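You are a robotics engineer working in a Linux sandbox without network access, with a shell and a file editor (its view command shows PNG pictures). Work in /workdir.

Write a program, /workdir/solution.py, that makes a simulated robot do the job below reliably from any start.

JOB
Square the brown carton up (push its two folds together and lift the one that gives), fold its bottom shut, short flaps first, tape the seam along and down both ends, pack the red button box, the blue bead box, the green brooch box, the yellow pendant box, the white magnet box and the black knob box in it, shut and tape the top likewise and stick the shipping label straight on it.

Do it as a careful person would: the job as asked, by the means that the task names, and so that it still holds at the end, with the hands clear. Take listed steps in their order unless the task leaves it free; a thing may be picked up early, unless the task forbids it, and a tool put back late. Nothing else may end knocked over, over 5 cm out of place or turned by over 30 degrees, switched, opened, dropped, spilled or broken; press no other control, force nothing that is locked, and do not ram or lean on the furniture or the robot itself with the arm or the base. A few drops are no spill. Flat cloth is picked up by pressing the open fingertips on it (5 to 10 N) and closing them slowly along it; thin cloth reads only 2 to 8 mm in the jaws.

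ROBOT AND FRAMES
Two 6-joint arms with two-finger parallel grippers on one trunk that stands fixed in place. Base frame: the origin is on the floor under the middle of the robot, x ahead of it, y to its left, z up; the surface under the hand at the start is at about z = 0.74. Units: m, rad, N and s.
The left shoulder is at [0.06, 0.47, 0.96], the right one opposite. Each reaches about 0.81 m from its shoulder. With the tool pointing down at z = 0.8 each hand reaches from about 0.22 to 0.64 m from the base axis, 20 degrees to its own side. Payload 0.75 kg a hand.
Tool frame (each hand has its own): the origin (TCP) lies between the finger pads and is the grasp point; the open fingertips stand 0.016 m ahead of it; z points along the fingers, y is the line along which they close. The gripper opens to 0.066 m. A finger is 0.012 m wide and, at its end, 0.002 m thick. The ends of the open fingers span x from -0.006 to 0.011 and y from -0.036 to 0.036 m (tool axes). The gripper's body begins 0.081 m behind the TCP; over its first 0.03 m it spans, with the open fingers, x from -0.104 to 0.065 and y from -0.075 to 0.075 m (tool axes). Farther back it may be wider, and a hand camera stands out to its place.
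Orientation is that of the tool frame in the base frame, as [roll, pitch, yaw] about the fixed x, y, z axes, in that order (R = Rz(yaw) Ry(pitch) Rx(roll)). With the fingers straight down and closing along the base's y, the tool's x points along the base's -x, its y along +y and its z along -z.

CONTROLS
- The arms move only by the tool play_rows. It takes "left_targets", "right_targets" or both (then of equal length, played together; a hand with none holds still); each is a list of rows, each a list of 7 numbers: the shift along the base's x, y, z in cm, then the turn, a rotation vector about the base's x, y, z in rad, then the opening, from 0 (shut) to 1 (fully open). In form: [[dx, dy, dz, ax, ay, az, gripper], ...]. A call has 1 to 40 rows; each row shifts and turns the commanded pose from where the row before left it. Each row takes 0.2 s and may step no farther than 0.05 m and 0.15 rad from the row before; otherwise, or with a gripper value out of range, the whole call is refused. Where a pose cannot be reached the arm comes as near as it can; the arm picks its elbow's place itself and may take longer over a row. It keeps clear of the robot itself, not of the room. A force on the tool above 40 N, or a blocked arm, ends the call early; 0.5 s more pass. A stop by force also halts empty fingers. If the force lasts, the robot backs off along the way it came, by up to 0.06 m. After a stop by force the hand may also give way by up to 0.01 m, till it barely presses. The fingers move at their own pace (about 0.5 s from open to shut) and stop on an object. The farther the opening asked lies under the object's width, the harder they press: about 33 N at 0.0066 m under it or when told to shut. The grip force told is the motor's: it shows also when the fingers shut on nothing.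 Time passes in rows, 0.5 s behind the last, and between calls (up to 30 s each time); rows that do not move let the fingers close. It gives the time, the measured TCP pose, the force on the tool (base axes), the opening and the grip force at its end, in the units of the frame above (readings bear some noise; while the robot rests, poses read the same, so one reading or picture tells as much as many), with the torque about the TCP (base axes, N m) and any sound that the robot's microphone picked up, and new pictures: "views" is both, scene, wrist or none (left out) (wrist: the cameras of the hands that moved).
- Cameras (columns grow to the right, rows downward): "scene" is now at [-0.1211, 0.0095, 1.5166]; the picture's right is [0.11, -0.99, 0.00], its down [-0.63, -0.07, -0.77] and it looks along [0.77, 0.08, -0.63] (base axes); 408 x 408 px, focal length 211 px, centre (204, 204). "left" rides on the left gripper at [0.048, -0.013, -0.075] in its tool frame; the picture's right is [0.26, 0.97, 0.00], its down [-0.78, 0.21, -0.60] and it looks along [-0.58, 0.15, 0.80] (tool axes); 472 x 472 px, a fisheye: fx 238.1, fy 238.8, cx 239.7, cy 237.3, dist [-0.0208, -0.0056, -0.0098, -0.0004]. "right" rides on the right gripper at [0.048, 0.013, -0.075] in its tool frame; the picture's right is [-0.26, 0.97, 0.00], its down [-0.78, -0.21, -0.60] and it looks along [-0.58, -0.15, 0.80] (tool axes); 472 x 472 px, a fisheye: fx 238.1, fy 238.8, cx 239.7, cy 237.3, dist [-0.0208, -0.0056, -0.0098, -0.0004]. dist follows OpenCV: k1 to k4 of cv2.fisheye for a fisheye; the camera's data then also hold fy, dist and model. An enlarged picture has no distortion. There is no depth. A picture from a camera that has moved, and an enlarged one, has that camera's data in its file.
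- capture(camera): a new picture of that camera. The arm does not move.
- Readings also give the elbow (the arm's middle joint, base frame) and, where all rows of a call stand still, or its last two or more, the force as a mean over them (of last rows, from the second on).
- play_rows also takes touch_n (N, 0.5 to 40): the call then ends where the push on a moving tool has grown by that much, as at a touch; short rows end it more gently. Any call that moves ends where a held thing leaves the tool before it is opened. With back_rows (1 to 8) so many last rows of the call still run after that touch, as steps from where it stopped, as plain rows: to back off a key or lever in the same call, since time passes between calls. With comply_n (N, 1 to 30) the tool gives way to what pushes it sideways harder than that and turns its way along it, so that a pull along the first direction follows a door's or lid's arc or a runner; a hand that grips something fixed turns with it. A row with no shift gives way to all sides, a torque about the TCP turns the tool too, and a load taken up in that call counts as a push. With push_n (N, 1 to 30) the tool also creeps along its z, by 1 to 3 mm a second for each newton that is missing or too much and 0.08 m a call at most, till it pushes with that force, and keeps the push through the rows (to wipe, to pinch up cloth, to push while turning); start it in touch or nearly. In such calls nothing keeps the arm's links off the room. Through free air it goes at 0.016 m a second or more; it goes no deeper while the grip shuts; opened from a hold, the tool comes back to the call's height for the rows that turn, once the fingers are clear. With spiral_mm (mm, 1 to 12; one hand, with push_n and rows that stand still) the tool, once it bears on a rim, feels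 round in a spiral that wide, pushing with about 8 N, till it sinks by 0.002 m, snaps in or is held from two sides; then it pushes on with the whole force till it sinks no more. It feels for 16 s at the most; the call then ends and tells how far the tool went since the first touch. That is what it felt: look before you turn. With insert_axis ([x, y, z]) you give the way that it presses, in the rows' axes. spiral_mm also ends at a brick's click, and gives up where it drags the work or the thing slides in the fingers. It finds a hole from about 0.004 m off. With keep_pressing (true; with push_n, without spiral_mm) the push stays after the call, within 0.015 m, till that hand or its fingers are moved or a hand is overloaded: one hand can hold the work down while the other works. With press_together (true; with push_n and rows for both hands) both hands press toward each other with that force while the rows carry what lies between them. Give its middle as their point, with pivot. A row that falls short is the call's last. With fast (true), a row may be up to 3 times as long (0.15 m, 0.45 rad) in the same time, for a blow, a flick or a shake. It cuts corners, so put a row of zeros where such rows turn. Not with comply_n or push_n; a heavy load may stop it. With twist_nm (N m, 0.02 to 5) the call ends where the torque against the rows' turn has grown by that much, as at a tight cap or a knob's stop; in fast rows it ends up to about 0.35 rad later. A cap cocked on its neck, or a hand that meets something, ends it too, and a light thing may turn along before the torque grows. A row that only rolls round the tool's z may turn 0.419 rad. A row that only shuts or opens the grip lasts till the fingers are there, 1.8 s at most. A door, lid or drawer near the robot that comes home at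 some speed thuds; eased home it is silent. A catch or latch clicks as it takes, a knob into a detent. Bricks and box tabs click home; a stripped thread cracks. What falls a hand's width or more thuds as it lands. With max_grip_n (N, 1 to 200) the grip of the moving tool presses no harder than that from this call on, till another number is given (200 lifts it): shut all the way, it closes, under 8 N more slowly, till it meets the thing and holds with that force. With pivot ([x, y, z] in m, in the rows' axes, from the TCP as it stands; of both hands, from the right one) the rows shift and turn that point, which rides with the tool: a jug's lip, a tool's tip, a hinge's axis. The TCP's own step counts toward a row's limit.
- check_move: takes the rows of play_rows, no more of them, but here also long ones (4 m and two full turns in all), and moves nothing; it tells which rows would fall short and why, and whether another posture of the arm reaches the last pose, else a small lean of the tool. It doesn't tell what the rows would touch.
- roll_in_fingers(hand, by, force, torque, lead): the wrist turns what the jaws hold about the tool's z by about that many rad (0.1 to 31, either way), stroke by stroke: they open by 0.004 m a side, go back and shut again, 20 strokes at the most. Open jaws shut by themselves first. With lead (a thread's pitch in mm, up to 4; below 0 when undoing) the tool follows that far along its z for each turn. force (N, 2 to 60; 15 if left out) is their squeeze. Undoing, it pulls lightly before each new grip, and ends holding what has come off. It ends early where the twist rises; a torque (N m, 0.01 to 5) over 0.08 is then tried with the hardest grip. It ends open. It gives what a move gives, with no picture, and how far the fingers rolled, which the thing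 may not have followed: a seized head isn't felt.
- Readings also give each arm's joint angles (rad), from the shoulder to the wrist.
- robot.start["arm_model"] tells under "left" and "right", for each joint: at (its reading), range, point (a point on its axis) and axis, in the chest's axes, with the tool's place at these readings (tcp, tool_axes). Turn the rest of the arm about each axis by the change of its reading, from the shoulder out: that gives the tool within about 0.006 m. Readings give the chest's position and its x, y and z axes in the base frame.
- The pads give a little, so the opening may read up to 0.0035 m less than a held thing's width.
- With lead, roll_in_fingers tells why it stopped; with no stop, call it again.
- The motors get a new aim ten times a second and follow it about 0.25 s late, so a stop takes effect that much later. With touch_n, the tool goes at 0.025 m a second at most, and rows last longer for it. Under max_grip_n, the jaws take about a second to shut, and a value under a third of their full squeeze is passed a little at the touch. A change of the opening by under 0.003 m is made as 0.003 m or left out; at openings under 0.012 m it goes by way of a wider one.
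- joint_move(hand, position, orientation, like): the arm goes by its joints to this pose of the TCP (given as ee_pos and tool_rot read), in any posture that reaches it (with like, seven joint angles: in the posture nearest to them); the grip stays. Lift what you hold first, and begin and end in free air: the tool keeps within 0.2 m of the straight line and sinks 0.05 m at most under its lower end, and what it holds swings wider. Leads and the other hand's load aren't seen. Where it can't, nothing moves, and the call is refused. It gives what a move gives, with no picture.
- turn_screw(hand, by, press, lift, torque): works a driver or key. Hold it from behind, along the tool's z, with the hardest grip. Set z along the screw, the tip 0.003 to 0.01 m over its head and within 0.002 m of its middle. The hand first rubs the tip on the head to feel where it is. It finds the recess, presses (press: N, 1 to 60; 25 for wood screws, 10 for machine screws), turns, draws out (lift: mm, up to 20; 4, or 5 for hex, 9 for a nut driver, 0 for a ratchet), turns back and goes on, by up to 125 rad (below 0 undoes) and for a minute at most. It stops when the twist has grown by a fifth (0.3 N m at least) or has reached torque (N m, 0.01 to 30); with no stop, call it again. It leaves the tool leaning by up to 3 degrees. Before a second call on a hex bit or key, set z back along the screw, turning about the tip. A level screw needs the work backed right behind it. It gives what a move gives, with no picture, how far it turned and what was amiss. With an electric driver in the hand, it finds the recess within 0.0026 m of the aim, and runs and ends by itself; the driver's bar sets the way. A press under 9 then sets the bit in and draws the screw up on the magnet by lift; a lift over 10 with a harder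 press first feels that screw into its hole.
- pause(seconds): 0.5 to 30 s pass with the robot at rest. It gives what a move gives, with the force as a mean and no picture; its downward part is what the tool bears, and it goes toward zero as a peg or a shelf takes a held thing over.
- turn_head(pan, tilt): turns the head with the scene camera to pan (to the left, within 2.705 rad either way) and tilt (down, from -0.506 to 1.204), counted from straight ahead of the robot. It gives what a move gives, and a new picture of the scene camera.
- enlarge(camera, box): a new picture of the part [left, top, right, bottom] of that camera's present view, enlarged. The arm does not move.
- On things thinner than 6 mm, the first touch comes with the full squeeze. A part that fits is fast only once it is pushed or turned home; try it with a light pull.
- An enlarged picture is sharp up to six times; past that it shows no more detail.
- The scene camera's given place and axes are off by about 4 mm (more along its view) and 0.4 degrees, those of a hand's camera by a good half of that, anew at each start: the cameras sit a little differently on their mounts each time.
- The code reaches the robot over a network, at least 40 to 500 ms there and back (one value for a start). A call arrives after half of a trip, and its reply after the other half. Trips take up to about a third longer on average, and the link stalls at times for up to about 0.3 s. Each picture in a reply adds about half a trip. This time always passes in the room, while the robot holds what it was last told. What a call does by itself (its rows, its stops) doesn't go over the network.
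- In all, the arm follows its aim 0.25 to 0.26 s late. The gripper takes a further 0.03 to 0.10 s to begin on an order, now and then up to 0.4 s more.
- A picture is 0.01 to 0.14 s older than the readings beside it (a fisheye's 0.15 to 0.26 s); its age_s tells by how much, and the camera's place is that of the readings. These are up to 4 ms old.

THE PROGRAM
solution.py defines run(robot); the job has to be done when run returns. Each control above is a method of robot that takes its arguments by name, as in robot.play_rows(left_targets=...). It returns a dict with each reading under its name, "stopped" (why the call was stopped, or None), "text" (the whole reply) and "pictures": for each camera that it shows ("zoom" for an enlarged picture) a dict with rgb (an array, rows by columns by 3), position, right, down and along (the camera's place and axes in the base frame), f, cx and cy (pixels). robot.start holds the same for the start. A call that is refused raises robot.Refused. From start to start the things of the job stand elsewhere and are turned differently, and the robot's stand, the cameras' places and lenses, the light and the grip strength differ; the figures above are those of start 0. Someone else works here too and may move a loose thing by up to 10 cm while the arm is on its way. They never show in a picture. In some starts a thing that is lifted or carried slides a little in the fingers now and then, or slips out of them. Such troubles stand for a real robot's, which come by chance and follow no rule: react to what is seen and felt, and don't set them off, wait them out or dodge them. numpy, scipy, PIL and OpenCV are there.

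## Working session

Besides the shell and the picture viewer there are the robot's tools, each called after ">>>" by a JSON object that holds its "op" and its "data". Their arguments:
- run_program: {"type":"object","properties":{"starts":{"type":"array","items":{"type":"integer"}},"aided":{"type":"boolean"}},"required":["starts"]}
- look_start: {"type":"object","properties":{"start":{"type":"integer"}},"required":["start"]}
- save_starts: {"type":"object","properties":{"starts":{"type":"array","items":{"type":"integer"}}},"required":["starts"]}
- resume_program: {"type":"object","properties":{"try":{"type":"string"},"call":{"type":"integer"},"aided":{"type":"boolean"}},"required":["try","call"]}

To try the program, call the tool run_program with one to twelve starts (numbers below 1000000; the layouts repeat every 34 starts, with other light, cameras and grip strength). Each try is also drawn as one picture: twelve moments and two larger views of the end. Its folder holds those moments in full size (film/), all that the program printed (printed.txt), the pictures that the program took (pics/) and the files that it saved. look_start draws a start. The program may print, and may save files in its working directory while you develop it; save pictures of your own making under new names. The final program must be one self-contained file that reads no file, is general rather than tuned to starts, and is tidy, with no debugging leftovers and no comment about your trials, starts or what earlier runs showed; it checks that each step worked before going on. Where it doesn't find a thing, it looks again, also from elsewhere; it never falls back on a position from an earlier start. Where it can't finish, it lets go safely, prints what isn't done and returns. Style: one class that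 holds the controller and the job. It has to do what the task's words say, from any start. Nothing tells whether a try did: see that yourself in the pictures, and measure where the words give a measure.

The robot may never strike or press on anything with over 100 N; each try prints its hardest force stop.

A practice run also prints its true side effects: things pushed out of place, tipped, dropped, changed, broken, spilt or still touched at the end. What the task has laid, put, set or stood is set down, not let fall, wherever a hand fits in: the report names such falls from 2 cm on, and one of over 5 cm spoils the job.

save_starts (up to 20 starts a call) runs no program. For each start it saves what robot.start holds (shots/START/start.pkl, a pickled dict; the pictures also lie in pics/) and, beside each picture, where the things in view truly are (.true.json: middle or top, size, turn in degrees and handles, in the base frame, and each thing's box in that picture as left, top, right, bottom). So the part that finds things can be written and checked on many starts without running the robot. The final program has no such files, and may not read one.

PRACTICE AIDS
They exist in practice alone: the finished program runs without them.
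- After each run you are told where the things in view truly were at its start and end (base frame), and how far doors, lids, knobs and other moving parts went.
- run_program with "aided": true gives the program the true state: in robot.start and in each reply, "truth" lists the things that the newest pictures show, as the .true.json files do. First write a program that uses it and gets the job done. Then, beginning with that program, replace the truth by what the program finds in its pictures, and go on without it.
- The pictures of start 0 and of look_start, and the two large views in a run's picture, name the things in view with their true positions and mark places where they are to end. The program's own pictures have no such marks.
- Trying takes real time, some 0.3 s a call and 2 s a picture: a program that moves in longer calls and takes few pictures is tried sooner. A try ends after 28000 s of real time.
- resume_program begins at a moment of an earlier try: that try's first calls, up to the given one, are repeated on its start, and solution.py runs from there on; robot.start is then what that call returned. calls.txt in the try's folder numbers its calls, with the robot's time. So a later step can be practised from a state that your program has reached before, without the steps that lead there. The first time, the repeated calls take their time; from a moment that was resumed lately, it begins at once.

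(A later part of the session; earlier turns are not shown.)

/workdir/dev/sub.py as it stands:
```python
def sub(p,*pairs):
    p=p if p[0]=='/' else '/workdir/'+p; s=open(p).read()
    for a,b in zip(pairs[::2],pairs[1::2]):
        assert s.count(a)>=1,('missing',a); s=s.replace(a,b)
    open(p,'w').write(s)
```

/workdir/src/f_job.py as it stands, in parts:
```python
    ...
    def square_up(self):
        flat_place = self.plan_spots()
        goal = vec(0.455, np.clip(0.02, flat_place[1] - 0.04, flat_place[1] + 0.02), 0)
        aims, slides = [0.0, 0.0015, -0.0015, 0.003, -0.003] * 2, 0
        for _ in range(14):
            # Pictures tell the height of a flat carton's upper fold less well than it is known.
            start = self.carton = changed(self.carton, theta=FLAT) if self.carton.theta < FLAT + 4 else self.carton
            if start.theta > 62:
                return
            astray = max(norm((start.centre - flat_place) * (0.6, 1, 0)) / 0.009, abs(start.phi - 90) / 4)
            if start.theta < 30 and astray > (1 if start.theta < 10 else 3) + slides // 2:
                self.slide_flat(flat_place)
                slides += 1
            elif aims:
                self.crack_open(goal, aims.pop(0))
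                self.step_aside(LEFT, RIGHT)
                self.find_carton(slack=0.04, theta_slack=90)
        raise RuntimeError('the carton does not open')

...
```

```bash
cd /workdir && sed -n 620,870p src/f_job.py; cat src/z_tail.py; cat dev/sub.py
```

```text
    def in_carton(self, box):
        """The box as the carton's frame has it, or None if it lies outside."""
        box = placed_thing(box, -self.carton.centre @ rot_z(self.carton.phi), -self.carton.phi)
        return box if (np.abs(box.centre[:2]) < (LENGTH / 2, WIDTH / 2)).all() else None

    def note_packed(self, box):
        self.packed.append(self.in_carton(box))
        self.boxes = [other for other in self.boxes if other.name != box.name]

    def filling(self, slot):
        """How high a place in the carton is filled; of two places as high, the more evenly filled is less."""
        heights = [z for box in self.packed for x, y, z in skin(blocks_of(box), 0.006)
                   if max(abs(x - COLUMN * slot[0]), abs(y + ROW * slot[1])) < 0.024]
        return round((max(heights, default=TABLE) - TABLE) / 0.02), -len(heights)

    def retake_box(self, box, heading):
        """Take up a box that has slipped into the carton; if the hand cannot, the box stays there."""
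        try:
            self.pick_box(box, heading)
        except RuntimeError:
            self.free_hands()
            self.find_carton()
        if not self.held_box:
            self.find_fallen(box, LEFT)
            if self.in_carton(box):
                print(f'The {box.name} slipped into the carton and lies there as it fell.')
                self.note_packed(box)

    def fetch_box(self, heading):
        """Take the first box that the hand can get at; the carton is slid aside if it leaves no room."""
        for box in (box for box in self.boxes if box.lost_at is not None):
            self.find_fallen(box, LEFT)
            if self.in_carton(box):
                return self.retake_box(box, heading)
        self.shift_carton(self.packing_spot, 90, 2.5)
        if not any(self.way_to_box(box, heading) for box in self.boxes):
            self.shift_carton(vec(self.packing_spot[0], *self.spot[1:]), 90)
        self.pick_box(next((box for box in self.boxes if self.way_to_box(box, heading)), self.boxes[0]), heading)

    def stow_box(self, column, row):
        """Set the held box down in the carton; the hand leans clear of the flaps, as far as the arm reaches."""
        def slot(rise, high=False):
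            u, v = level_axes(self.carton.phi)
            leaning = turned(np.radians((11 if high else 22) * column) * v)
            tools = [leaning @ aim(self.carton.phi - 180 + 90 * row, lean)
                     for lean in range(5 if high and row < 0 else 20, -20, -3)]
            place = (self.carton.centre + (COLUMN - 0.16 * rise) * column * u + (ROW - 0.003 * (rise > 0)) * row * v
                     + (TABLE + 0.038 + 0.0077 * abs(column) + rise) * UP)
            return place, max(tools, key=lambda axes: min(0.35, self.ease_at(LEFT, place, axes))), None

        self.approach_carton(lambda: (slot(0.175, high=True), None))
        self.arrive(left=slot(0.08))
        for rise in (0.03, 0.015, 0):
            self.push(left=slot(rise))
            if self.pose(LEFT)[0][2] > slot(rise)[0][2] + 0.012:
                break
        self.check_held(self.held_box)
        floor = TABLE + 2 * CARD + self.pose(LEFT)[0][2] - slot(0)[0][2]
        self.note_packed(resting(loose(self.held_box.name, slot(0)[0], self.carton.phi), floor))
        self.let_go_of_box()
        self.move(left=[slot(0.06), slot(0.175, high=True)], step=0.02)

    def pack_box(self):
        waiting, (column, row) = len(self.boxes), min(SLOTS, key=self.filling)
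        for _ in range(4):
            if len(self.boxes) < max(waiting, 1):
                return
            if not self.held_box:
                self.fetch_box(45 * row - 45)
            if self.held_box and self.carton_at(self.packing_spot, 90, 2.5):
                self.stow_box(column, row)
            elif self.held_box:
                self.put_box_back()
        raise RuntimeError('a box does not get into the carton')

    def straighten_flaps(self):
        """Bring both long flaps upright; the right hand keeps hold of the far one."""
        def fingers(spread, height, opening):
            u, v = level_axes(self.carton.phi)
            return [(self.carton.centre + s * (0.015 + height / 2) * u + (RIM[self.carton.stance] + height) * UP
                     - s * (WIDTH / 2 - 0.052 * spread * sin(self.carton.flaps[flap])) * v,
                     aim(self.carton.phi + 90 + 90 * s, 30), opening) for s, flap in ((1, NEAR_FLAP), (-1, FAR_FLAP))]

        self.shift_carton(self.spot if self.carton.stance == INVERTED else self.packing_spot, 90, 1.7)
        self.approach_carton(lambda: fingers(1, 0.13, 0.85))
        self.arrive(*fingers(1, 0.1, 0.85))
        self.push_both([fingers(1, 0.053, 0.85), fingers(0.55, 0.051, 0.4), fingers(0, 0.05, 0)], step=0.01)
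        for hand in SIDE:
            self.pinch_card(hand)
        self.grip(LEFT, 0.7)
        self.move(left=fingers(0.2, 0.13, 0.7)[0])
        self.find_carton(flaps=list(np.minimum(self.carton.flaps * vec(0.4, 1, 0, 1), 57)), flap_slack=15)

    # ------------------------------------------------------------ labelling

    @staticmethod
    def at_label_corner(centre, phi, back=0.0, opening=0.0):
        tool = aim(phi + 70, 78, 90)
        return centre + rot_z(phi) @ vec(-0.052, -0.03, 0) - back * tool[:, 2], tool, opening

    def fetch_label(self):
        """Pinch the label by a free corner and pull it off its feeder."""
        def corner(out, up, *more):
            centre = self.label.centre + rot_z(self.label.phi) @ vec(-out, 0, up)
            return self.at_label_corner(centre, self.label.phi, *more)

        self.shift_carton(vec(0.415, *self.spot[1:]), TAPING_HEADING)
        self.approach(self.label, RIGHT, lambda: corner(0, 0.01, 0.07, 0.3))
        self.arrive(right=corner(0, 0, 0.04, 0.3))
        self.arrive(right=corner(0, 0, 0, 0.3), step=0.01)
        self.grip(RIGHT, 0)
        self.move(right=[corner(0.04, 0.012), corner(0.07, 0.07)], step=0.01)
        self.move(right=corner(0.04, 0.17))
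        if fit_loose(self.scene_look(self.label.centre, 0.15), self.label, 0.004):
            raise RuntimeError('the label stays on its feeder')
        self.arms[RIGHT].load = [block((-0.01, -0.001, 0), (0.01, 0.001, 0.02))]

    def lay_label(self):
        """Lay the label lengthwise on the top, far end first, and hold it down while the fingers leave it.

        The hand makes up for however far the label has turned in the fingers."""
        def over_carton(along, height, turn=0.0):
            position, tool, _ = self.at_label_corner(self.on_top(along, LABEL_ASIDE, height), self.carton.phi - 180)
            return position, rot_z(-turn) @ tool, 0

        if self.arms[RIGHT].load:
            self.approach_carton(lambda: (None, over_carton(-0.01, 0.13)))
            self.arrive(right=over_carton(-0.01, 0.08))
            view = self.scene_view(self.on_top(0, 0, 0.06), 0.17)
            askew = fit_held_label(view, *self.pose(RIGHT), self.carton.phi - 180)
            self.arrive(right=over_carton(-0.01, 0.07, askew))
            self.move(right=[over_carton(-0.008, 0.04, askew), over_carton(0, 0.008, askew)], step=0.006)
            self.arms[RIGHT].load = []
            spot = self.on_top(-0.02, LABEL_ASIDE, 0)
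            self.travel(left=self.dabbing(spot, 0.05))
            self.push(left=self.dabbing(spot, -0.008), step=0.008)
            self.withdraw(RIGHT, 0.2, 0.04)
            self.move(right=(self.arms[RIGHT].position + 0.08 * UP, None, None))
            self.move(left=self.dabbing(spot, 0.05))

    def dabbing(self, point, height):
        return tip(point + height * UP, aim(self.carton.phi + 120, 30), 0)

    def label_on_top(self):
        self.step_aside(LEFT, RIGHT)
        self.find_carton()
        expected = loose(LABEL, self.on_top(0, LABEL_ASIDE, 0), self.carton.phi)
        label = fit_loose(self.scene_look(expected.centre, 0.16), expected, 0.07)
        if not label:
            raise RuntimeError('the label is not on the carton')
        return label

    def dab_label(self):
        label = self.label_on_top()
        spots = [label.centre + rot_z(label.phi) @ vec(along, aside, 0)
                 for along, aside in ((0.015, 0), (0.042, 0.022), (0.042, -0.022), (-0.042, -0.022), (-0.042, 0.022))]
        self.travel(left=self.dabbing(spots[0], 0.05))
        for spot in spots:
            self.push(left=[self.dabbing(spot, height) for height in (0.02, -0.008, -0.008, 0.02)], step=0.01)
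        self.move(left=self.dabbing(spots[-1], 0.05))
        if abs(wrap(self.label_on_top().phi - self.carton.phi, 180)) > 8:
            raise RuntimeError('the label sits crooked')

    # ------------------------------------------------------------ the job

    def way_out(self, hand):
        """Up, unless an empty hand gets much clearer of the things by drawing back along its fingers."""
        arm, obstacles = self.arms[hand], self.obstacles()
        up, back = (sum(self.fitness(hand, (arm.position + distance * way, arm.axes, arm.opening), obstacles, 0.015)
                        for distance in (0.03, 0.06, 0.09)) for way in (UP, -arm.axes[:, 2]))
        return -arm.axes[:, 2] if back > up + 0.8 and not arm.load else UP

    def free_hands(self):
        """Lift the hands off their work; they keep what they still carry."""
        for hand, arm in self.arms.items():
            with suppress(RuntimeError):
                self.push(**{hand: (*self.pose(hand), None)})
            if self.width(hand) < 0.015 and (self.held_box if hand == LEFT else self.held_gun):
                self.note_loss(hand)
            with suppress(RuntimeError):
                if not arm.load:
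                    self.grip(hand, min(1, self.width(hand) / FULL_OPENING + 0.3))
            for shift in (0.09 * self.way_out(hand), 0.08 * arm.laden * self.inward(hand)):
                with suppress(RuntimeError):
                    self.move(**{hand: (arm.position + shift, None, None)}, step=0.015)
        for hand in SIDE:
            with suppress(RuntimeError):
                self.step_aside(hand)

    def note_loss(self, hand):
        if hand == LEFT:
            self.held_box.lost_at = self.pose(hand)[0]
            self.held_box, self.arms[hand].load = None, []
        else:
            self.gun.lost_at = self.pose(hand)[0]
            self.note_held_gun(None)

    def attempt(self, action, tries=6):
        """Do an action; after a mishap free the hands, see how the carton stands now and try again."""
        for tries_left in reversed(range(tries)):
            before = self.carton
            try:
                return action()
            except RuntimeError:
                self.free_hands()
                if not tries_left:
                    raise
            if before:
                self.seek_carton(self.carton, before)

    def steps(self):
        """Each part of the job with its actions."""
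        taping = [self.lay_tape, self.return_gun]
        return [('find the things', [self.calibrate, self.survey]),
                ('square the carton up', [self.square_up]),
                ('fold the bottom shut', [self.stand_up, self.shut_end]),
                ('tape the bottom', taping),
                ('turn the carton over', [self.lay_on_side, self.set_upright, self.spread_flaps]),
                ('pack all the boxes', [self.pack_box] * len(BOXES)),
                ('fold the top shut', [self.shut_end]),
                ('tape the top', taping),
                ('stick the label on', [self.fetch_label, self.lay_label, self.dab_label])]

    def put_things_back(self):
        if self.held_gun:
            self.return_gun()
        if self.held_box:
            self.put_box_back()

    def do_job(self):
        steps = self.steps()
        try:
            while steps:
                for action in steps[0][1]:
                    self.attempt(action)
                del steps[0]
        except (RuntimeError, self.robot.Refused) as error:
            print(f'Stopped: {error}. Not done: {"; ".join(name for name, _ in steps)}.')
            with suppress(RuntimeError, self.robot.Refused):
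                self.attempt(self.put_things_back)


def run(robot):
    CartonPacker(robot).do_job()
def sub(p,*pairs):
    p=p if p[0]=='/' else '/workdir/'+p; s=open(p).read()
    for a,b in zip(pairs[::2],pairs[1::2]):
        assert s.count(a)>=1,('missing',a); s=s.replace(a,b)
    open(p,'w').write(s)
```

```bash
cd /workdir/dev && cat > p19.py <<'E'
from sub import sub
sub('src/f_job.py',
"aims, slides = [0.0, 0.0015, -0.0015, 0.003, -0.003] * 2, 0", "aims, slides = [0.0, -0.001, 0.001, 0.0, -0.002, 0.002, 0.0, -0.003, 0.003, 0.0], 0")
E
python3 p19.py && cd .. && ./mk.sh final && cp solution.py /tmp/final_101.py && cp -r src /tmp/src_101 && awk 'length>120' solution.py | wc -l && wc solution.py
```

```text
0
  2047  12606 107366 solution.py
```

>>> {"op": "run_program", "data": {"starts": [214,215,216,217,218,219,220,221,222,224,226,228]}}

```text
start 214: the program ran to its end; ended at 1137 s after 531 calls; force stops 1, the hardest at 48 N; side effects: none; picture: runs/101_start214/film.png
truly, at the start (base frame, m): brown carton middle [0.434, 0.072, 0.742], turned -94.0 degrees; red button box middle [0.337, 0.368, 0.769], turned -85.0 degrees; brown carton inside top [0.392, 0.075, 0.818], turned -94.0 degrees; blue bead box middle [0.34, 0.274, 0.769], turned -92.0 degrees; green brooch box middle [0.427, 0.371, 0.769], turned -87.0 degrees; yellow pendant box middle [0.43, 0.277, 0.769], turned -85.0 degrees; white magnet box middle [0.517, 0.374, 0.769], turned -92.0 degrees; black knob box middle [0.52, 0.28, 0.769], turned -87.0 degrees; shipping label middle [0.449, -0.414, 0.827], turned -88.0 degrees; brown carton back bottom flap middle [0.338, -0.071, 0.751], turned to 0.0 degrees (shut 90.0, open 0.0); brown carton front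 bottom flap middle [0.348, 0.078, 0.742], turned to 0.0 degrees (shut 90.0, open 0.0); brown carton back wall middle [0.424, -0.077, 0.751], turned to 178.0 degrees (shut 90.0, open 0.0); brown carton left bottom flap middle [0.354, 0.108, 0.748], turned to 0.0 degrees (shut 90.0, open 0.0); brown carton left wall middle [0.436, 0.102, 0.748], turned to 2.0 degrees (shut 90.0, open 0.0); brown carton back top flap middle [0.51, -0.083, 0.751], turned to 0.0 degrees (shut 90.0, open 0.0); order board middle [0.429, 0.324, 0.746], turned -88.0 degrees
truly, at the end (base frame, m): brown carton middle [0.458, 0.058, 0.79], turned -27.0 degrees; black knob box middle [0.408, -0.044, 0.76], turned -117.0 degrees; shipping label middle [0.412, -0.032, 0.84], turned -117.0 degrees; red tape gun middle [0.456, -0.269, 0.781], turned 2.0 degrees; brown carton back top flap middle [0.408, -0.046, 0.838], turned to 90.3 degrees (shut 90.0, open 0.0); order board middle [0.429, 0.325, 0.746], turned -88.0 degrees; brown carton back wall middle [0.391, -0.081, 0.79], turned to 91.3 degrees (shut 90.0, open 0.0); brown carton right top flap middle [0.485, -0.043, 0.834], turned to 90.0 degrees (shut 90.0, open 0.0); tape board middle [0.452, -0.342, 0.746], turned -88.0 degrees; label feeder middle [0.475, -0.414, 0.789], turned -88.0 degrees; brown carton right wall middle [0.52, -0.06, 0.79], turned to 88.7 degrees (shut 90.0, open 0.0); brown carton front top flap middle [0.44, 0.024, 0.838], turned to 90.3 degrees (shut 90.0, open 0.0); brown carton left top flap middle [0.363, 0.021, 0.834], turned to 90.0 degrees (shut 90.0, open 0.0); brown carton left wall middle [0.329, 0.037, 0.79], turned to 88.7 degrees (shut 90.0, open 0.0)
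truly, parts that move: brown carton back bottom flap turns from 90 (shut) to 0 (open) degrees: 0 at the start, -1.6 to 90.3 on the way, 90 at the end; brown carton front bottom flap turns from 90 (shut) to 0 (open) degrees: 0 at the start, 0 to 90.3 on the way, 90 at the end; brown carton back wall turns from 90 (shut) to 0 (open) degrees: 178 at the start, 45 to 178 on the way, 91.3 at the end; brown carton left bottom flap turns from 90 (shut) to 0 (open) degrees: 0 at the start, 0 to 106.3 on the way, 89.7 at the end; brown carton left wall turns from 90 (shut) to 0 (open) degrees: 2 at the start, 2 to 135 on the way, 88.7 at the end; brown carton back top flap turns from 90 (shut) to 0 (open) degrees: 0 at the start, -74.4 to 90.3 on the way, 90.3 at the end; brown carton left top flap turns from 90 (shut) to 0 (open) degrees: 0 at the start, 0 to 107.1 on the way, 90 at the end; brown carton front top flap turns from 90 (shut) to 0 (open) degrees: 0 at the start, -68.7 to 90.3 on the way, 90.3 at the end

start 215: the program ran to its end; ended at 1065 s after 471 calls; force stops 0; side effects: none; picture: runs/101_start215/film.png
truly, at the start (base frame, m): brown carton middle [0.41, 0.029, 0.742], turned -92.0 degrees; red button box middle [0.451, 0.433, 0.769], turned 179.0 degrees; brown carton inside top [0.367, 0.031, 0.818], turned -92.0 degrees; blue bead box middle [0.357, 0.44, 0.769], turned 172.0 degrees; green brooch box middle [0.445, 0.344, 0.769], turned 177.0 degrees; yellow pendant box middle [0.351, 0.35, 0.769], turned 179.0 degrees; white magnet box middle [0.439, 0.254, 0.769], turned 172.0 degrees; black knob box middle [0.345, 0.26, 0.769], turned 177.0 degrees; shipping label middle [0.45, -0.476, 0.827], turned -84.0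 degrees; brown carton back bottom flap middle [0.317, -0.117, 0.751], turned to 0.0 degrees (shut 90.0, open 0.0); brown carton back wall middle [0.403, -0.12, 0.751], turned to 178.0 degrees (shut 90.0, open 0.0); brown carton front bottom flap middle [0.323, 0.033, 0.742], turned to 0.0 degrees (shut 90.0, open 0.0); brown carton left bottom flap middle [0.328, 0.063, 0.748], turned to 0.0 degrees (shut 90.0, open 0.0); brown carton left wall middle [0.411, 0.06, 0.748], turned to 2.0 degrees (shut 90.0, open 0.0); brown carton back top flap middle [0.49, -0.124, 0.751], turned to 0.0 degrees (shut 90.0, open 0.0); brown carton front top flap middle [0.496, 0.026, 0.742], turned to 0.0 degrees (shut 90.0, open 0.0)
truly, at the end (base frame, m): brown carton middle [0.455, 0.06, 0.79], turned -27.0 degrees; black knob box middle [0.405, -0.04, 0.76], turned 153.0 degrees; shipping label middle [0.406, -0.029, 0.84], turned -117.0 degrees; red tape gun middle [0.452, -0.328, 0.781], turned 6.0 degrees; brown carton back top flap middle [0.405, -0.044, 0.838], turned to 90.2 degrees (shut 90.0, open 0.0); order board middle [0.398, 0.347, 0.746], turned 176.0 degrees; brown carton back wall middle [0.388, -0.078, 0.79], turned to 91.4 degrees (shut 90.0, open 0.0); brown carton right top flap middle [0.482, -0.041, 0.834], turned to 89.9 degrees (shut 90.0, open 0.0); tape board middle [0.447, -0.404, 0.746], turned -84.0 degrees; brown carton front top flap middle [0.437, 0.026, 0.838], turned to 90.2 degrees (shut 90.0, open 0.0); brown carton right wall middle [0.516, -0.058, 0.79], turned to 88.6 degrees (shut 90.0, open 0.0); brown carton left top flap middle [0.36, 0.023, 0.834], turned to 89.9 degrees (shut 90.0, open 0.0); label feeder middle [0.476, -0.474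, 0.789], turned -84.0 degrees; brown carton left wall middle [0.326, 0.039, 0.79], turned to 88.6 degrees (shut 90.0, open 0.0); orange t-shirt middle [0.659, 0.521, 0.775], its own corners (two of the hem, then the upper outer ends) [[0.579, 0.526, 0.742], [0.656, 0.545, 0.741], [0.676, 0.421, 0.741], [0.599, 0.593, 0.743]], the middle of its top edge [0.752, 0.469, 0.742], 18% lying open
truly, parts that move: brown carton back bottom flap turns from 90 (shut) to 0 (open) degrees: 0 at the start, -1.7 to 90.3 on the way, 90 at the end; brown carton back wall turns from 90 (shut) to 0 (open) degrees: 178 at the start, 45 to 178 on the way, 91.4 at the end; brown carton front bottom flap turns from 90 (shut) to 0 (open) degrees: 0 at the start, -0.3 to 90.3 on the way, 90 at the end; brown carton left bottom flap turns from 90 (shut) to 0 (open) degrees: 0 at the start, 0 to 107.6 on the way, 89.7 at the end; brown carton left wall turns from 90 (shut) to 0 (open) degrees: 2 at the start, 2 to 135 on the way, 88.6 at the end; brown carton back top flap turns from 90 (shut) to 0 (open) degrees: 0 at the start, -71 to 90.3 on the way, 90.2 at the end; brown carton front top flap turns from 90 (shut) to 0 (open) degrees: 0 at the start, -72.7 to 90.3 on the way, 90.2 at the end; brown carton left top flap turns from 90 (shut) to 0 (open) degrees: 0 at the start, 0 to 107 on the way, 89.9 at the end

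start 216: the program ran to its end; ended at 1041 s after 481 calls; force stops 0; side effects: none; picture: runs/101_start216/film.png
truly, at the start (base frame, m): brown carton middle [0.466, 0.1, 0.742], turned -90.0 degrees; red button box middle [0.466, 0.54, 0.769], turned 180.0 degrees; brown carton inside top [0.423, 0.1, 0.818], turned -90.0 degrees; blue bead box middle [0.373, 0.546, 0.769], turned 172.0 degrees; green brooch box middle [0.461, 0.45, 0.769], turned 178.0 degrees; yellow pendant box middle [0.367, 0.456, 0.769], turned 180.0 degrees; white magnet box middle [0.455, 0.36, 0.769], turned 172.0 degrees; black knob box middle [0.362, 0.366, 0.769], turned 178.0 degrees; shipping label middle [0.5, -0.407, 0.827], turned -90.0 degrees; brown carton front bottom flap middle [0.379, 0.1, 0.742], turned to 0.0 degrees (shut 90.0, open 0.0); brown carton back bottom flap middle [0.379, -0.05, 0.751], turned to 0.0 degrees (shut 90.0, open 0.0); brown carton left bottom flap middle [0.383, 0.13, 0.748], turned to 0.0 degrees (shut 90.0, open 0.0); brown carton back wall middle [0.466, -0.05, 0.751], turned to 178.0 degrees (shut 90.0, open 0.0); brown carton left wall middle [0.465, 0.13, 0.748], turned to 2.0 degrees (shut 90.0, open 0.0); brown carton left top flap middle [0.548, 0.13, 0.748], turned to 0.0 degrees (shut 90.0, open 0.0); brown carton front top flap middle [0.552, 0.1, 0.742], turned to 0.0 degrees (shut 90.0, open 0.0)
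truly, at the end (base frame, m): brown carton middle [0.439, 0.056, 0.79], turned -29.0 degrees; black knob box middle [0.385, -0.043, 0.76], turned 151.0 degrees; shipping label middle [0.393, -0.037, 0.84], turned -120.0 degrees; brown carton back top flap middle [0.386, -0.047, 0.838], turned to 90.3 degrees (shut 90.0, open 0.0); brown carton back wall middle [0.368, -0.081, 0.79], turned to 91.6 degrees (shut 90.0, open 0.0); brown carton right top flap middle [0.463, -0.047, 0.834], turned to 90.0 degrees (shut 90.0, open 0.0); red tape gun middle [0.511, -0.261, 0.781], turned 0.0 degrees; tape board middle [0.505, -0.335, 0.746], turned -90.0 degrees; order board middle [0.414, 0.453, 0.746], turned 177.0 degrees; brown carton right wall middle [0.497, -0.064, 0.79], turned to 88.4 degrees (shut 90.0, open 0.0); label feeder middle [0.526, -0.407, 0.789], turned -90.0 degrees; brown carton front top flap middle [0.42, 0.022, 0.838], turned to 90.3 degrees (shut 90.0, open 0.0); brown carton left top flap middle [0.344, 0.022, 0.834], turned to 90.0 degrees (shut 90.0, open 0.0); brown carton left wall middle [0.31, 0.039, 0.79], turned to 88.4 degrees (shut 90.0, open 0.0)
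truly, parts that move: brown carton front bottom flap turns from 90 (shut) to 0 (open) degrees: 0 at the start, -1.5 to 90.3 on the way, 90 at the end; brown carton back bottom flap turns from 90 (shut) to 0 (open) degrees: 0 at the start, -1.6 to 90.3 on the way, 90 at the end; brown carton left bottom flap turns from 90 (shut) to 0 (open) degrees: 0 at the start, 0 to 106.2 on the way, 89.7 at the end; brown carton back wall turns from 90 (shut) to 0 (open) degrees: 178 at the start, 45 to 178 on the way, 91.6 at the end; brown carton left wall turns from 90 (shut) to 0 (open) degrees: 2 at the start, 2 to 135 on the way, 88.4 at the end; brown carton left top flap turns from 90 (shut) to 0 (open) degrees: 0 at the start, 0 to 108.3 on the way, 90 at the end; brown carton front top flap turns from 90 (shut) to 0 (open) degrees: 0 at the start, -69.6 to 90.3 on the way, 90.3 at the end; brown carton back top flap turns from 90 (shut) to 0 (open) degrees: 0 at the start, -67.4 to 90.3 on the way, 90.3 at the end

start 217: the program ran to its end; ended at 1143 s after 549 calls; force stops 1, the hardest at 49 N; side effects: parcel label is still touched; picture: runs/101_start217/film.png
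truly, at the start (base frame, m): brown carton middle [0.387, 0.061, 0.742], turned -72.0 degrees; red button box middle [0.388, 0.477, 0.769], turned -176.0 degrees; brown carton inside top [0.347, 0.048, 0.818], turned -72.0 degrees; blue bead box middle [0.294, 0.475, 0.769], turned 177.0 degrees; green brooch box middle [0.389, 0.387, 0.769], turned -178.0 degrees; yellow pendant box middle [0.295, 0.385, 0.769], turned -176.0 degrees; white magnet box middle [0.391, 0.297, 0.769], turned 177.0 degrees; black knob box middle [0.297, 0.295, 0.769], turned -178.0 degrees; shipping label middle [0.396, -0.475, 0.827], turned -94.0 degrees; brown carton left bottom flap middle [0.299, 0.065, 0.748], turned to 0.0 degrees (shut 90.0, open 0.0); brown carton front bottom flap middle [0.305, 0.035, 0.742], turned to 0.0 degrees (shut 90.0, open 0.0); brown carton left wall middle [0.378, 0.09, 0.748], turned to 2.0 degrees (shut 90.0, open 0.0); brown carton back bottom flap middle [0.35, -0.108, 0.751], turned to 0.0 degrees (shut 90.0, open 0.0); brown carton back wall middle [0.432, -0.082, 0.751], turned to 178.0 degrees (shut 90.0, open 0.0); brown carton left top flap middle [0.457, 0.115, 0.748], turned to 0.0 degrees (shut 90.0, open 0.0); brown carton front top flap middle [0.469, 0.087, 0.742], turned to 0.0 degrees (shut 90.0, open 0.0)
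truly, at the end (base frame, m): brown carton middle [0.454, 0.058, 0.79], turned -26.0 degrees; black knob box middle [0.404, -0.047, 0.76], turned 154.0 degrees; shipping label middle [0.414, -0.199, 1.009], turned -119.0 degrees; red tape gun middle [0.414, -0.328, 0.781], turned -4.0 degrees; brown carton back top flap middle [0.407, -0.048, 0.838], turned to 90.3 degrees (shut 90.0, open 0.0); brown carton back wall middle [0.39, -0.082, 0.79], turned to 91.8 degrees (shut 90.0, open 0.0); order board middle [0.342, 0.386, 0.746], turned -179.0 degrees; brown carton right top flap middle [0.483, -0.044, 0.834], turned to 90.0 degrees (shut 90.0, open 0.0); tape board middle [0.406, -0.404, 0.746], turned -94.0 degrees; brown carton front top flap middle [0.437, 0.024, 0.838], turned to 90.3 degrees (shut 90.0, open 0.0); label feeder middle [0.422, -0.477, 0.789], turned -94.0 degrees; brown carton left top flap middle [0.361, 0.019, 0.834], turned to 90.0 degrees (shut 90.0, open 0.0); brown carton right wall middle [0.518, -0.06, 0.79], turned to 88.2 degrees (shut 90.0, open 0.0); brown carton left wall middle [0.326, 0.035, 0.79], turned to 88.2 degrees (shut 90.0, open 0.0); orange t-shirt middle [0.609, 0.521, 0.775], its own corners (two of the hem, then the upper outer ends) [[0.529, 0.526, 0.742], [0.606, 0.545, 0.741], [0.626, 0.421, 0.741], [0.549, 0.593, 0.743]], the middle of its top edge [0.702, 0.469, 0.742], 18% lying open
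truly, parts that move: brown carton left bottom flap turns from 90 (shut) to 0 (open) degrees: 0 at the start, 0 to 112.8 on the way, 89.7 at the end; brown carton front bottom flap turns from 90 (shut) to 0 (open) degrees: 0 at the start, 0 to 90.3 on the way, 90 at the end; brown carton left wall turns from 90 (shut) to 0 (open) degrees: 2 at the start, 2 to 135 on the way, 88.2 at the end; brown carton back bottom flap turns from 90 (shut) to 0 (open) degrees: 0 at the start, -1.6 to 90.3 on the way, 90 at the end; brown carton back wall turns from 90 (shut) to 0 (open) degrees: 178 at the start, 45 to 178 on the way, 91.8 at the end; brown carton left top flap turns from 90 (shut) to 0 (open) degrees: 0 at the start, 0 to 106.9 on the way, 90 at the end; brown carton front top flap turns from 90 (shut) to 0 (open) degrees: 0 at the start, -69 to 90.3 on the way, 90.3 at the end; brown carton back top flap turns from 90 (shut) to 0 (open) degrees: 0 at the start, -69 to 90.3 on the way, 90.3 at the end
Stopped: the right hand cannot reach [ 0.36 -0.04  0.91]. Not done: stick the label on.

start 218: the program ran to its end; ended at 974 s after 477 calls; force stops 0; side effects: none; picture: runs/101_start218/film.png
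truly, at the start (base frame, m): brown carton middle [0.464, 0.017, 0.742], turned -90.0 degrees; red button box middle [0.491, 0.257, 0.769], turned 97.0 degrees; brown carton inside top [0.422, 0.017, 0.818], turned -90.0 degrees; blue bead box middle [0.484, 0.351, 0.769], turned 90.0 degrees; green brooch box middle [0.401, 0.251, 0.769], turned 95.0 degrees; yellow pendant box middle [0.395, 0.345, 0.769], turned 97.0 degrees; white magnet box middle [0.311, 0.245, 0.769], turned 90.0 degrees; black knob box middle [0.305, 0.339, 0.769], turned 95.0 degrees; shipping label middle [0.466, -0.467, 0.827], turned -90.0 degrees; order board middle [0.398, 0.298, 0.746], turned 94.0 degrees; brown carton back bottom flap middle [0.377, -0.132, 0.751], turned to 0.0 degrees (shut 90.0, open 0.0); brown carton front bottom flap middle [0.378, 0.017, 0.742], turned to 0.0 degrees (shut 90.0, open 0.0); brown carton left bottom flap middle [0.382, 0.048, 0.748], turned to 0.0 degrees (shut 90.0, open 0.0); brown carton back wall middle [0.463, -0.133, 0.751], turned to 178.0 degrees (shut 90.0, open 0.0); brown carton left wall middle [0.464, 0.047, 0.748], turned to 2.0 degrees (shut 90.0, open 0.0); brown carton back top flap middle [0.55, -0.133, 0.751], turned to 0.0 degrees (shut 90.0, open 0.0)
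truly, at the end (base frame, m): brown carton middle [0.452, 0.053, 0.79], turned -28.0 degrees; black knob box middle [0.4, -0.05, 0.76], turned 62.0 degrees; shipping label middle [0.407, -0.039, 0.84], turned -118.0 degrees; brown carton back top flap middle [0.403, -0.052, 0.838], turned to 90.3 degrees (shut 90.0, open 0.0); order board middle [0.398, 0.298, 0.746], turned 94.0 degrees; red tape gun middle [0.473, -0.32, 0.781], turned 0.0 degrees; brown carton back wall middle [0.385, -0.086, 0.79], turned to 92.0 degrees (shut 90.0, open 0.0); brown carton right top flap middle [0.479, -0.05, 0.834], turned to 90.0 degrees (shut 90.0, open 0.0); brown carton right wall middle [0.513, -0.066, 0.79], turned to 88.0 degrees (shut 90.0, open 0.0); tape board middle [0.471, -0.395, 0.746], turned -90.0 degrees; brown carton left top flap middle [0.358, 0.017, 0.834], turned to 90.0 degrees (shut 90.0, open 0.0); brown carton front top flap middle [0.434, 0.019, 0.838], turned to 90.2 degrees (shut 90.0, open 0.0); label feeder middle [0.492, -0.467, 0.789], turned -90.0 degrees; brown carton left wall middle [0.324, 0.033, 0.79], turned to 88.0 degrees (shut 90.0, open 0.0); orange t-shirt middle [0.659, 0.521, 0.775], its own corners (two of the hem, then the upper outer ends) [[0.579, 0.526, 0.742], [0.656, 0.545, 0.741], [0.676, 0.421, 0.741], [0.599, 0.593, 0.743]], the middle of its top edge [0.752, 0.469, 0.742], 18% lying open
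truly, parts that move: brown carton back bottom flap turns from 90 (shut) to 0 (open) degrees: 0 at the start, -1.7 to 90.3 on the way, 90 at the end; brown carton front bottom flap turns from 90 (shut) to 0 (open) degrees: 0 at the start, -1.5 to 90.3 on the way, 90 at the end; brown carton left bottom flap turns from 90 (shut) to 0 (open) degrees: 0 at the start, 0 to 108.7 on the way, 89.7 at the end; brown carton back wall turns from 90 (shut) to 0 (open) degrees: 178 at the start, 45 to 178 on the way, 92 at the end; brown carton left wall turns from 90 (shut) to 0 (open) degrees: 2 at the start, 2 to 135 on the way, 88 at the end; brown carton back top flap turns from 90 (shut) to 0 (open) degrees: 0 at the start, -73.1 to 90.3 on the way, 90.3 at the end; brown carton front top flap turns from 90 (shut) to 0 (open) degrees: 0 at the start, -67.6 to 90.3 on the way, 90.2 at the end; brown carton right wall turns from 90 (shut) to 0 (open) degrees: 2 at the start, 2 to 92.4 on the way, 88 at the end

start 219: the program ran to its end; ended at 1094 s after 514 calls; force stops 0; side effects: none; picture: runs/101_start219/film.png
truly, at the start (base frame, m): brown carton middle [0.42, 0.195, 0.742], turned -104.0 degrees; red button box middle [0.373, 0.4, 0.769], turned 2.0 degrees; brown carton inside top [0.379, 0.206, 0.818], turned -104.0 degrees; blue bead box middle [0.467, 0.4, 0.769], turned -5.0 degrees; green brooch box middle [0.373, 0.49, 0.769], turned 0.0 degrees; yellow pendant box middle [0.467, 0.49, 0.769], turned 2.0 degrees; white magnet box middle [0.374, 0.58, 0.769], turned -5.0 degrees; black knob box middle [0.468, 0.58, 0.769], turned 0.0 degrees; shipping label middle [0.479, -0.375, 0.827], turned -88.0 degrees; brown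 carton back wall middle [0.383, 0.05, 0.751], turned to 178.0 degrees (shut 90.0, open 0.0); brown carton back bottom flap middle [0.299, 0.071, 0.751], turned to 0.0 degrees (shut 90.0, open 0.0); brown carton back top flap middle [0.467, 0.029, 0.751], turned to 0.0 degrees (shut 90.0, open 0.0); brown carton front bottom flap middle [0.336, 0.217, 0.742], turned to 0.0 degrees (shut 90.0, open 0.0); order board middle [0.42, 0.49, 0.746], turned -1.0 degrees; brown carton left wall middle [0.428, 0.224, 0.748], turned to 2.0 degrees (shut 90.0, open 0.0); brown carton front top flap middle [0.504, 0.174, 0.742], turned to 0.0 degrees (shut 90.0, open 0.0)
truly, at the end (base frame, m): brown carton middle [0.446, 0.048, 0.79], turned -27.0 degrees; black knob box middle [0.394, -0.058, 0.76], turned -27.0 degrees; shipping label middle [0.401, -0.043, 0.84], turned -116.0 degrees; brown carton back top flap middle [0.398, -0.057, 0.838], turned to 90.3 degrees (shut 90.0, open 0.0); red tape gun middle [0.484, -0.229, 0.781], turned 1.0 degrees; brown carton back wall middle [0.381, -0.091, 0.79], turned to 91.8 degrees (shut 90.0, open 0.0); brown carton right top flap middle [0.474, -0.054, 0.834], turned to 90.0 degrees (shut 90.0, open 0.0); label feeder middle [0.505, -0.375, 0.789], turned -88.0 degrees; tape board middle [0.482, -0.303, 0.746], turned -88.0 degrees; brown carton left top flap middle [0.353, 0.01, 0.834], turned to 90.0 degrees (shut 90.0, open 0.0); brown carton right wall middle [0.509, -0.07, 0.79], turned to 88.2 degrees (shut 90.0, open 0.0); brown carton front top flap middle [0.429, 0.014, 0.838], turned to 90.2 degrees (shut 90.0, open 0.0); order board middle [0.421, 0.49, 0.746], turned -1.0 degrees; brown carton left wall middle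 [0.318, 0.026, 0.79], turned to 88.2 degrees (shut 90.0, open 0.0); carton leaflet middle [0.691, 0.169, 0.873], turned -100.0 degrees
truly, parts that move: brown carton back wall turns from 90 (shut) to 0 (open) degrees: 178 at the start, 45 to 178 on the way, 91.8 at the end; brown carton back bottom flap turns from 90 (shut) to 0 (open) degrees: 0 at the start, -1.7 to 90.3 on the way, 90 at the end; brown carton back top flap turns from 90 (shut) to 0 (open) degrees: 0 at the start, -71.9 to 90.3 on the way, 90.3 at the end; brown carton front bottom flap turns from 90 (shut) to 0 (open) degrees: 0 at the start, 0 to 90.3 on the way, 90 at the end; brown carton left wall turns from 90 (shut) to 0 (open) degrees: 2 at the start, 2 to 135 on the way, 88.2 at the end; brown carton front top flap turns from 90 (shut) to 0 (open) degrees: 0 at the start, -68.5 to 90.3 on the way, 90.2 at the end; brown carton left bottom flap turns from 90 (shut) to 0 (open) degrees: 0 at the start, 0 to 110.9 on the way, 89.7 at the end; brown carton left top flap turns from 90 (shut) to 0 (open) degrees: 0 at the start, 0 to 109.7 on the way, 90 at the end

start 220: the program ran to its end; ended at 1004 s after 484 calls; force stops 0; side effects: none; picture: runs/101_start220/film.png
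truly, at the start (base frame, m): brown carton middle [0.428, 0.102, 0.742], turned -81.0 degrees; red button box middle [0.384, 0.389, 0.769], turned -85.0 degrees; brown carton inside top [0.386, 0.096, 0.818], turned -81.0 degrees; blue bead box middle [0.387, 0.295, 0.769], turned -92.0 degrees; green brooch box middle [0.474, 0.392, 0.769], turned -87.0 degrees; yellow pendant box middle [0.477, 0.298, 0.769], turned -85.0 degrees; white magnet box middle [0.564, 0.396, 0.769], turned -92.0 degrees; black knob box middle [0.567, 0.302, 0.769], turned -87.0 degrees; shipping label middle [0.477, -0.406, 0.827], turned -88.0 degrees; brown carton front bottom flap middle [0.342, 0.089, 0.742], turned to 0.0 degrees (shut 90.0, open 0.0); brown carton left bottom flap middle [0.341, 0.119, 0.748], turned to 0.0 degrees (shut 90.0, open 0.0); brown carton back bottom flap middle [0.366, -0.059, 0.751], turned to 0.0 degrees (shut 90.0, open 0.0); brown carton left wall middle [0.423, 0.132, 0.748], turned to 2.0 degrees (shut 90.0, open 0.0); brown carton back wall middle [0.451, -0.046, 0.751], turned to 178.0 degrees (shut 90.0, open 0.0); order board middle [0.475, 0.345, 0.746], turned -88.0 degrees; brown carton left top flap middle [0.504, 0.145, 0.748], turned to 0.0 degrees (shut 90.0, open 0.0)
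truly, at the end (base frame, m): brown carton middle [0.451, 0.053, 0.79], turned -26.0 degrees; black knob box middle [0.402, -0.052, 0.76], turned -116.0 degrees; shipping label middle [0.406, -0.04, 0.84], turned -116.0 degrees; brown carton back top flap middle [0.402, -0.052, 0.838], turned to 90.3 degrees (shut 90.0, open 0.0); red tape gun middle [0.483, -0.261, 0.781], turned 2.0 degrees; brown carton back wall middle [0.385, -0.086, 0.79], turned to 90.8 degrees (shut 90.0, open 0.0); order board middle [0.475, 0.345, 0.746], turned -88.0 degrees; brown carton right top flap middle [0.48, -0.047, 0.834], turned to 89.9 degrees (shut 90.0, open 0.0); tape board middle [0.48, -0.334, 0.746], turned -88.0 degrees; label feeder middle [0.503, -0.405, 0.789], turned -88.0 degrees; brown carton left top flap middle [0.357, 0.014, 0.834], turned to 89.9 degrees (shut 90.0, open 0.0); brown carton right wall middle [0.514, -0.064, 0.79], turned to 89.2 degrees (shut 90.0, open 0.0); brown carton front top flap middle [0.434, 0.018, 0.838], turned to 90.2 degrees (shut 90.0, open 0.0); brown carton left wall middle [0.322, 0.03, 0.79], turned to 89.2 degrees (shut 90.0, open 0.0)
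truly, parts that move: brown carton front bottom flap turns from 90 (shut) to 0 (open) degrees: 0 at the start, -0.6 to 90.3 on the way, 90 at the end; brown carton left bottom flap turns from 90 (shut) to 0 (open) degrees: 0 at the start, 0 to 106.8 on the way, 89.7 at the end; brown carton back bottom flap turns from 90 (shut) to 0 (open) degrees: 0 at the start, -1.7 to 90.3 on the way, 90 at the end; brown carton left wall turns from 90 (shut) to 0 (open) degrees: 2 at the start, 2 to 135 on the way, 89.2 at the end; brown carton back wall turns from 90 (shut) to 0 (open) degrees: 178 at the start, 45 to 178 on the way, 90.8 at the end; brown carton left top flap turns from 90 (shut) to 0 (open) degrees: 0 at the start, 0 to 105.3 on the way, 89.9 at the end; brown carton front top flap turns from 90 (shut) to 0 (open) degrees: 0 at the start, -67.7 to 90.3 on the way, 90.2 at the end; brown carton back top flap turns from 90 (shut) to 0 (open) degrees: 0 at the start, -70.7 to 90.3 on the way, 90.3 at the end

start 221: the program ran to its end; ended at 1093 s after 533 calls; force stops 1, the hardest at 40 N; side effects: none; picture: runs/101_start221/film.png
truly, at the start (base frame, m): brown carton middle [0.385, 0.132, 0.742], turned -87.0 degrees; red button box middle [0.359, 0.423, 0.769], turned -87.0 degrees; brown carton inside top [0.343, 0.13, 0.818], turned -87.0 degrees; blue bead box middle [0.359, 0.329, 0.769], turned -94.0 degrees; green brooch box middle [0.449, 0.423, 0.769], turned -89.0 degrees; yellow pendant box middle [0.449, 0.329, 0.769], turned -87.0 degrees; white magnet box middle [0.539, 0.423, 0.769], turned -94.0 degrees; black knob box middle [0.539, 0.329, 0.769], turned -89.0 degrees; shipping label middle [0.427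, -0.361, 0.827], turned -91.0 degrees; brown carton back bottom flap middle [0.305, -0.022, 0.751], turned to 0.0 degrees (shut 90.0, open 0.0); brown carton front bottom flap middle [0.299, 0.128, 0.742], turned to 0.0 degrees (shut 90.0, open 0.0); brown carton left bottom flap middle [0.301, 0.158, 0.748], turned to 0.0 degrees (shut 90.0, open 0.0); brown carton back wall middle [0.392, -0.018, 0.751], turned to 178.0 degrees (shut 90.0, open 0.0); brown carton left wall middle [0.383, 0.162, 0.748], turned to 2.0 degrees (shut 90.0, open 0.0); brown carton back top flap middle [0.478, -0.014, 0.751], turned to 0.0 degrees (shut 90.0, open 0.0); brown carton front top flap middle [0.471, 0.136, 0.742], turned to 0.0 degrees (shut 90.0, open 0.0)
truly, at the end (base frame, m): brown carton middle [0.454, 0.047, 0.79], turned -28.0 degrees; black knob box middle [0.404, -0.051, 0.76], turned -118.0 degrees; shipping label middle [0.406, -0.045, 0.84], turned -120.0 degrees; red tape gun middle [0.439, -0.213, 0.781], turned 0.0 degrees; brown carton back top flap middle [0.403, -0.057, 0.838], turned to 90.3 degrees (shut 90.0, open 0.0); label feeder middle [0.453, -0.362, 0.789], turned -91.0 degrees; brown carton back wall middle [0.385, -0.09, 0.79], turned to 91.6 degrees (shut 90.0, open 0.0); tape board middle [0.433, -0.289, 0.746], turned -91.0 degrees; brown carton right top flap middle [0.48, -0.055, 0.834], turned to 90.0 degrees (shut 90.0, open 0.0); order board middle [0.449, 0.376, 0.746], turned -90.0 degrees; brown carton left top flap middle [0.36, 0.012, 0.834], turned to 90.0 degrees (shut 90.0, open 0.0); brown carton right wall middle [0.514, -0.072, 0.79], turned to 88.4 degrees (shut 90.0, open 0.0); brown carton front top flap middle [0.436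, 0.013, 0.838], turned to 90.2 degrees (shut 90.0, open 0.0); brown carton left wall middle [0.326, 0.029, 0.79], turned to 88.4 degrees (shut 90.0, open 0.0)
truly, parts that move: brown carton back bottom flap turns from 90 (shut) to 0 (open) degrees: 0 at the start, -1.6 to 90.3 on the way, 90 at the end; brown carton front bottom flap turns from 90 (shut) to 0 (open) degrees: 0 at the start, 0 to 90.3 on the way, 90 at the end; brown carton left bottom flap turns from 90 (shut) to 0 (open) degrees: 0 at the start, 0 to 108.7 on the way, 89.7 at the end; brown carton back wall turns from 90 (shut) to 0 (open) degrees: 178 at the start, 45 to 178 on the way, 91.6 at the end; brown carton left wall turns from 90 (shut) to 0 (open) degrees: 2 at the start, 2 to 135 on the way, 88.4 at the end; brown carton back top flap turns from 90 (shut) to 0 (open) degrees: 0 at the start, -67 to 90.3 on the way, 90.3 at the end; brown carton front top flap turns from 90 (shut) to 0 (open) degrees: 0 at the start, -68.2 to 90.3 on the way, 90.2 at the end; brown carton left top flap turns from 90 (shut) to 0 (open) degrees: 0 at the start, 0 to 105.8 on the way, 90 at the end

start 222: the program ran to its end; ended at 920 s after 433 calls; force stops 5, the hardest at 45 N; side effects: none; picture: runs/101_start222/film.png
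truly, at the start (base frame, m): brown carton middle [0.39, -0.022, 0.742], turned -69.0 degrees; red button box middle [0.359, 0.305, 0.769], turned -88.0 degrees; brown carton inside top [0.351, -0.037, 0.818], turned -69.0 degrees; blue bead box middle [0.357, 0.211, 0.769], turned -95.0 degrees; green brooch box middle [0.449, 0.304, 0.769], turned -90.0 degrees; yellow pendant box middle [0.447, 0.21, 0.769], turned -88.0 degrees; white magnet box middle [0.538, 0.302, 0.769], turned -95.0 degrees; black knob box middle [0.537, 0.208, 0.769], turned -90.0 degrees; shipping label middle [0.449, -0.525, 0.827], turned -85.0 degrees; brown carton left bottom flap middle [0.302, -0.023, 0.748], turned to 0.0 degrees (shut 90.0, open 0.0); brown carton left wall middle [0.38, 0.006, 0.748], turned to 2.0 degrees (shut 90.0, open 0.0); brown carton front bottom flap middle [0.31, -0.053, 0.742], turned to 0.0 degrees (shut 90.0, open 0.0); brown carton back bottom flap middle [0.363, -0.193, 0.751], turned to 0.0 degrees (shut 90.0, open 0.0); brown carton back wall middle [0.443, -0.162, 0.751], turned to 178.0 degrees (shut 90.0, open 0.0); brown carton left top flap middle [0.457, 0.035, 0.748], turned to 0.0 degrees (shut 90.0, open 0.0); brown carton front top flap middle [0.471, 0.008, 0.742], turned to 0.0 degrees (shut 90.0, open 0.0)
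truly, at the end (base frame, m): brown carton middle [0.43, 0.058, 0.79], turned -29.0 degrees; blue bead box middle [0.471, -0.02, 0.764], turned 59.0 degrees; green brooch box middle [0.412, 0.025, 0.76], turned -29.0 degrees; black knob box middle [0.377, -0.044, 0.76], turned -120.0 degrees; shipping label middle [0.45, -0.527, 0.827], turned -86.0 degrees; red tape gun middle [0.445, -0.375, 0.781], turned 9.0 degrees; tape board middle [0.447, -0.453, 0.746], turned -85.0 degrees; label feeder middle [0.476, -0.525, 0.789], turned -86.0 degrees; order board middle [0.448, 0.257, 0.746], turned -91.0 degrees; brown carton front top flap middle [0.415, 0.032, 0.861], turned to 52.3 degrees (shut 90.0, open 0.0); brown carton left top flap middle [0.335, 0.025, 0.835], turned to 88.5 degrees (shut 90.0, open 0.0); brown carton back wall middle [0.359, -0.078, 0.79], turned to 91.9 degrees (shut 90.0, open 0.0); brown carton left wall middle [0.301, 0.043, 0.79], turned to 88.1 degrees (shut 90.0, open 0.0); brown carton back top flap middle [0.373, -0.053, 0.863], turned to 48.4 degrees (shut 90.0, open 0.0); brown carton right wall middle [0.487, -0.062, 0.79], turned to 88.1 degrees (shut 90.0, open 0.0); brown carton right top flap middle [0.454, -0.044, 0.835], turned to 88.3 degrees (shut 90.0, open 0.0)
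truly, parts that move: brown carton left bottom flap turns from 90 (shut) to 0 (open) degrees: 0 at the start, 0 to 108.1 on the way, 89.7 at the end; brown carton left wall turns from 90 (shut) to 0 (open) degrees: 2 at the start, 2 to 135 on the way, 88.1 at the end; brown carton front bottom flap turns from 90 (shut) to 0 (open) degrees: 0 at the start, -0.1 to 90.3 on the way, 90 at the end; brown carton back bottom flap turns from 90 (shut) to 0 (open) degrees: 0 at the start, -1.7 to 90.3 on the way, 90 at the end; brown carton back wall turns from 90 (shut) to 0 (open) degrees: 178 at the start, 45 to 178 on the way, 91.9 at the end; brown carton left top flap turns from 90 (shut) to 0 (open) degrees: 0 at the start, 0 to 107.9 on the way, 88.5 at the end; brown carton front top flap turns from 90 (shut) to 0 (open) degrees: 0 at the start, -67.3 to 90.3 on the way, 52.3 at the end; brown carton back top flap turns from 90 (shut) to 0 (open) degrees: 0 at the start, -72.1 to 90.3 on the way, 48.4 at the end
Stopped: stopped in row 3 (right hand): the force on the tool passed its limit at 40 N (the readings are from after the stop); the commanded pose is now the measured one. Not done: tape the top; stick the label on.

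start 224: the program ran to its end; ended at 1096 s after 469 calls; force stops 0; side effects: none; picture: runs/101_start224/film.png
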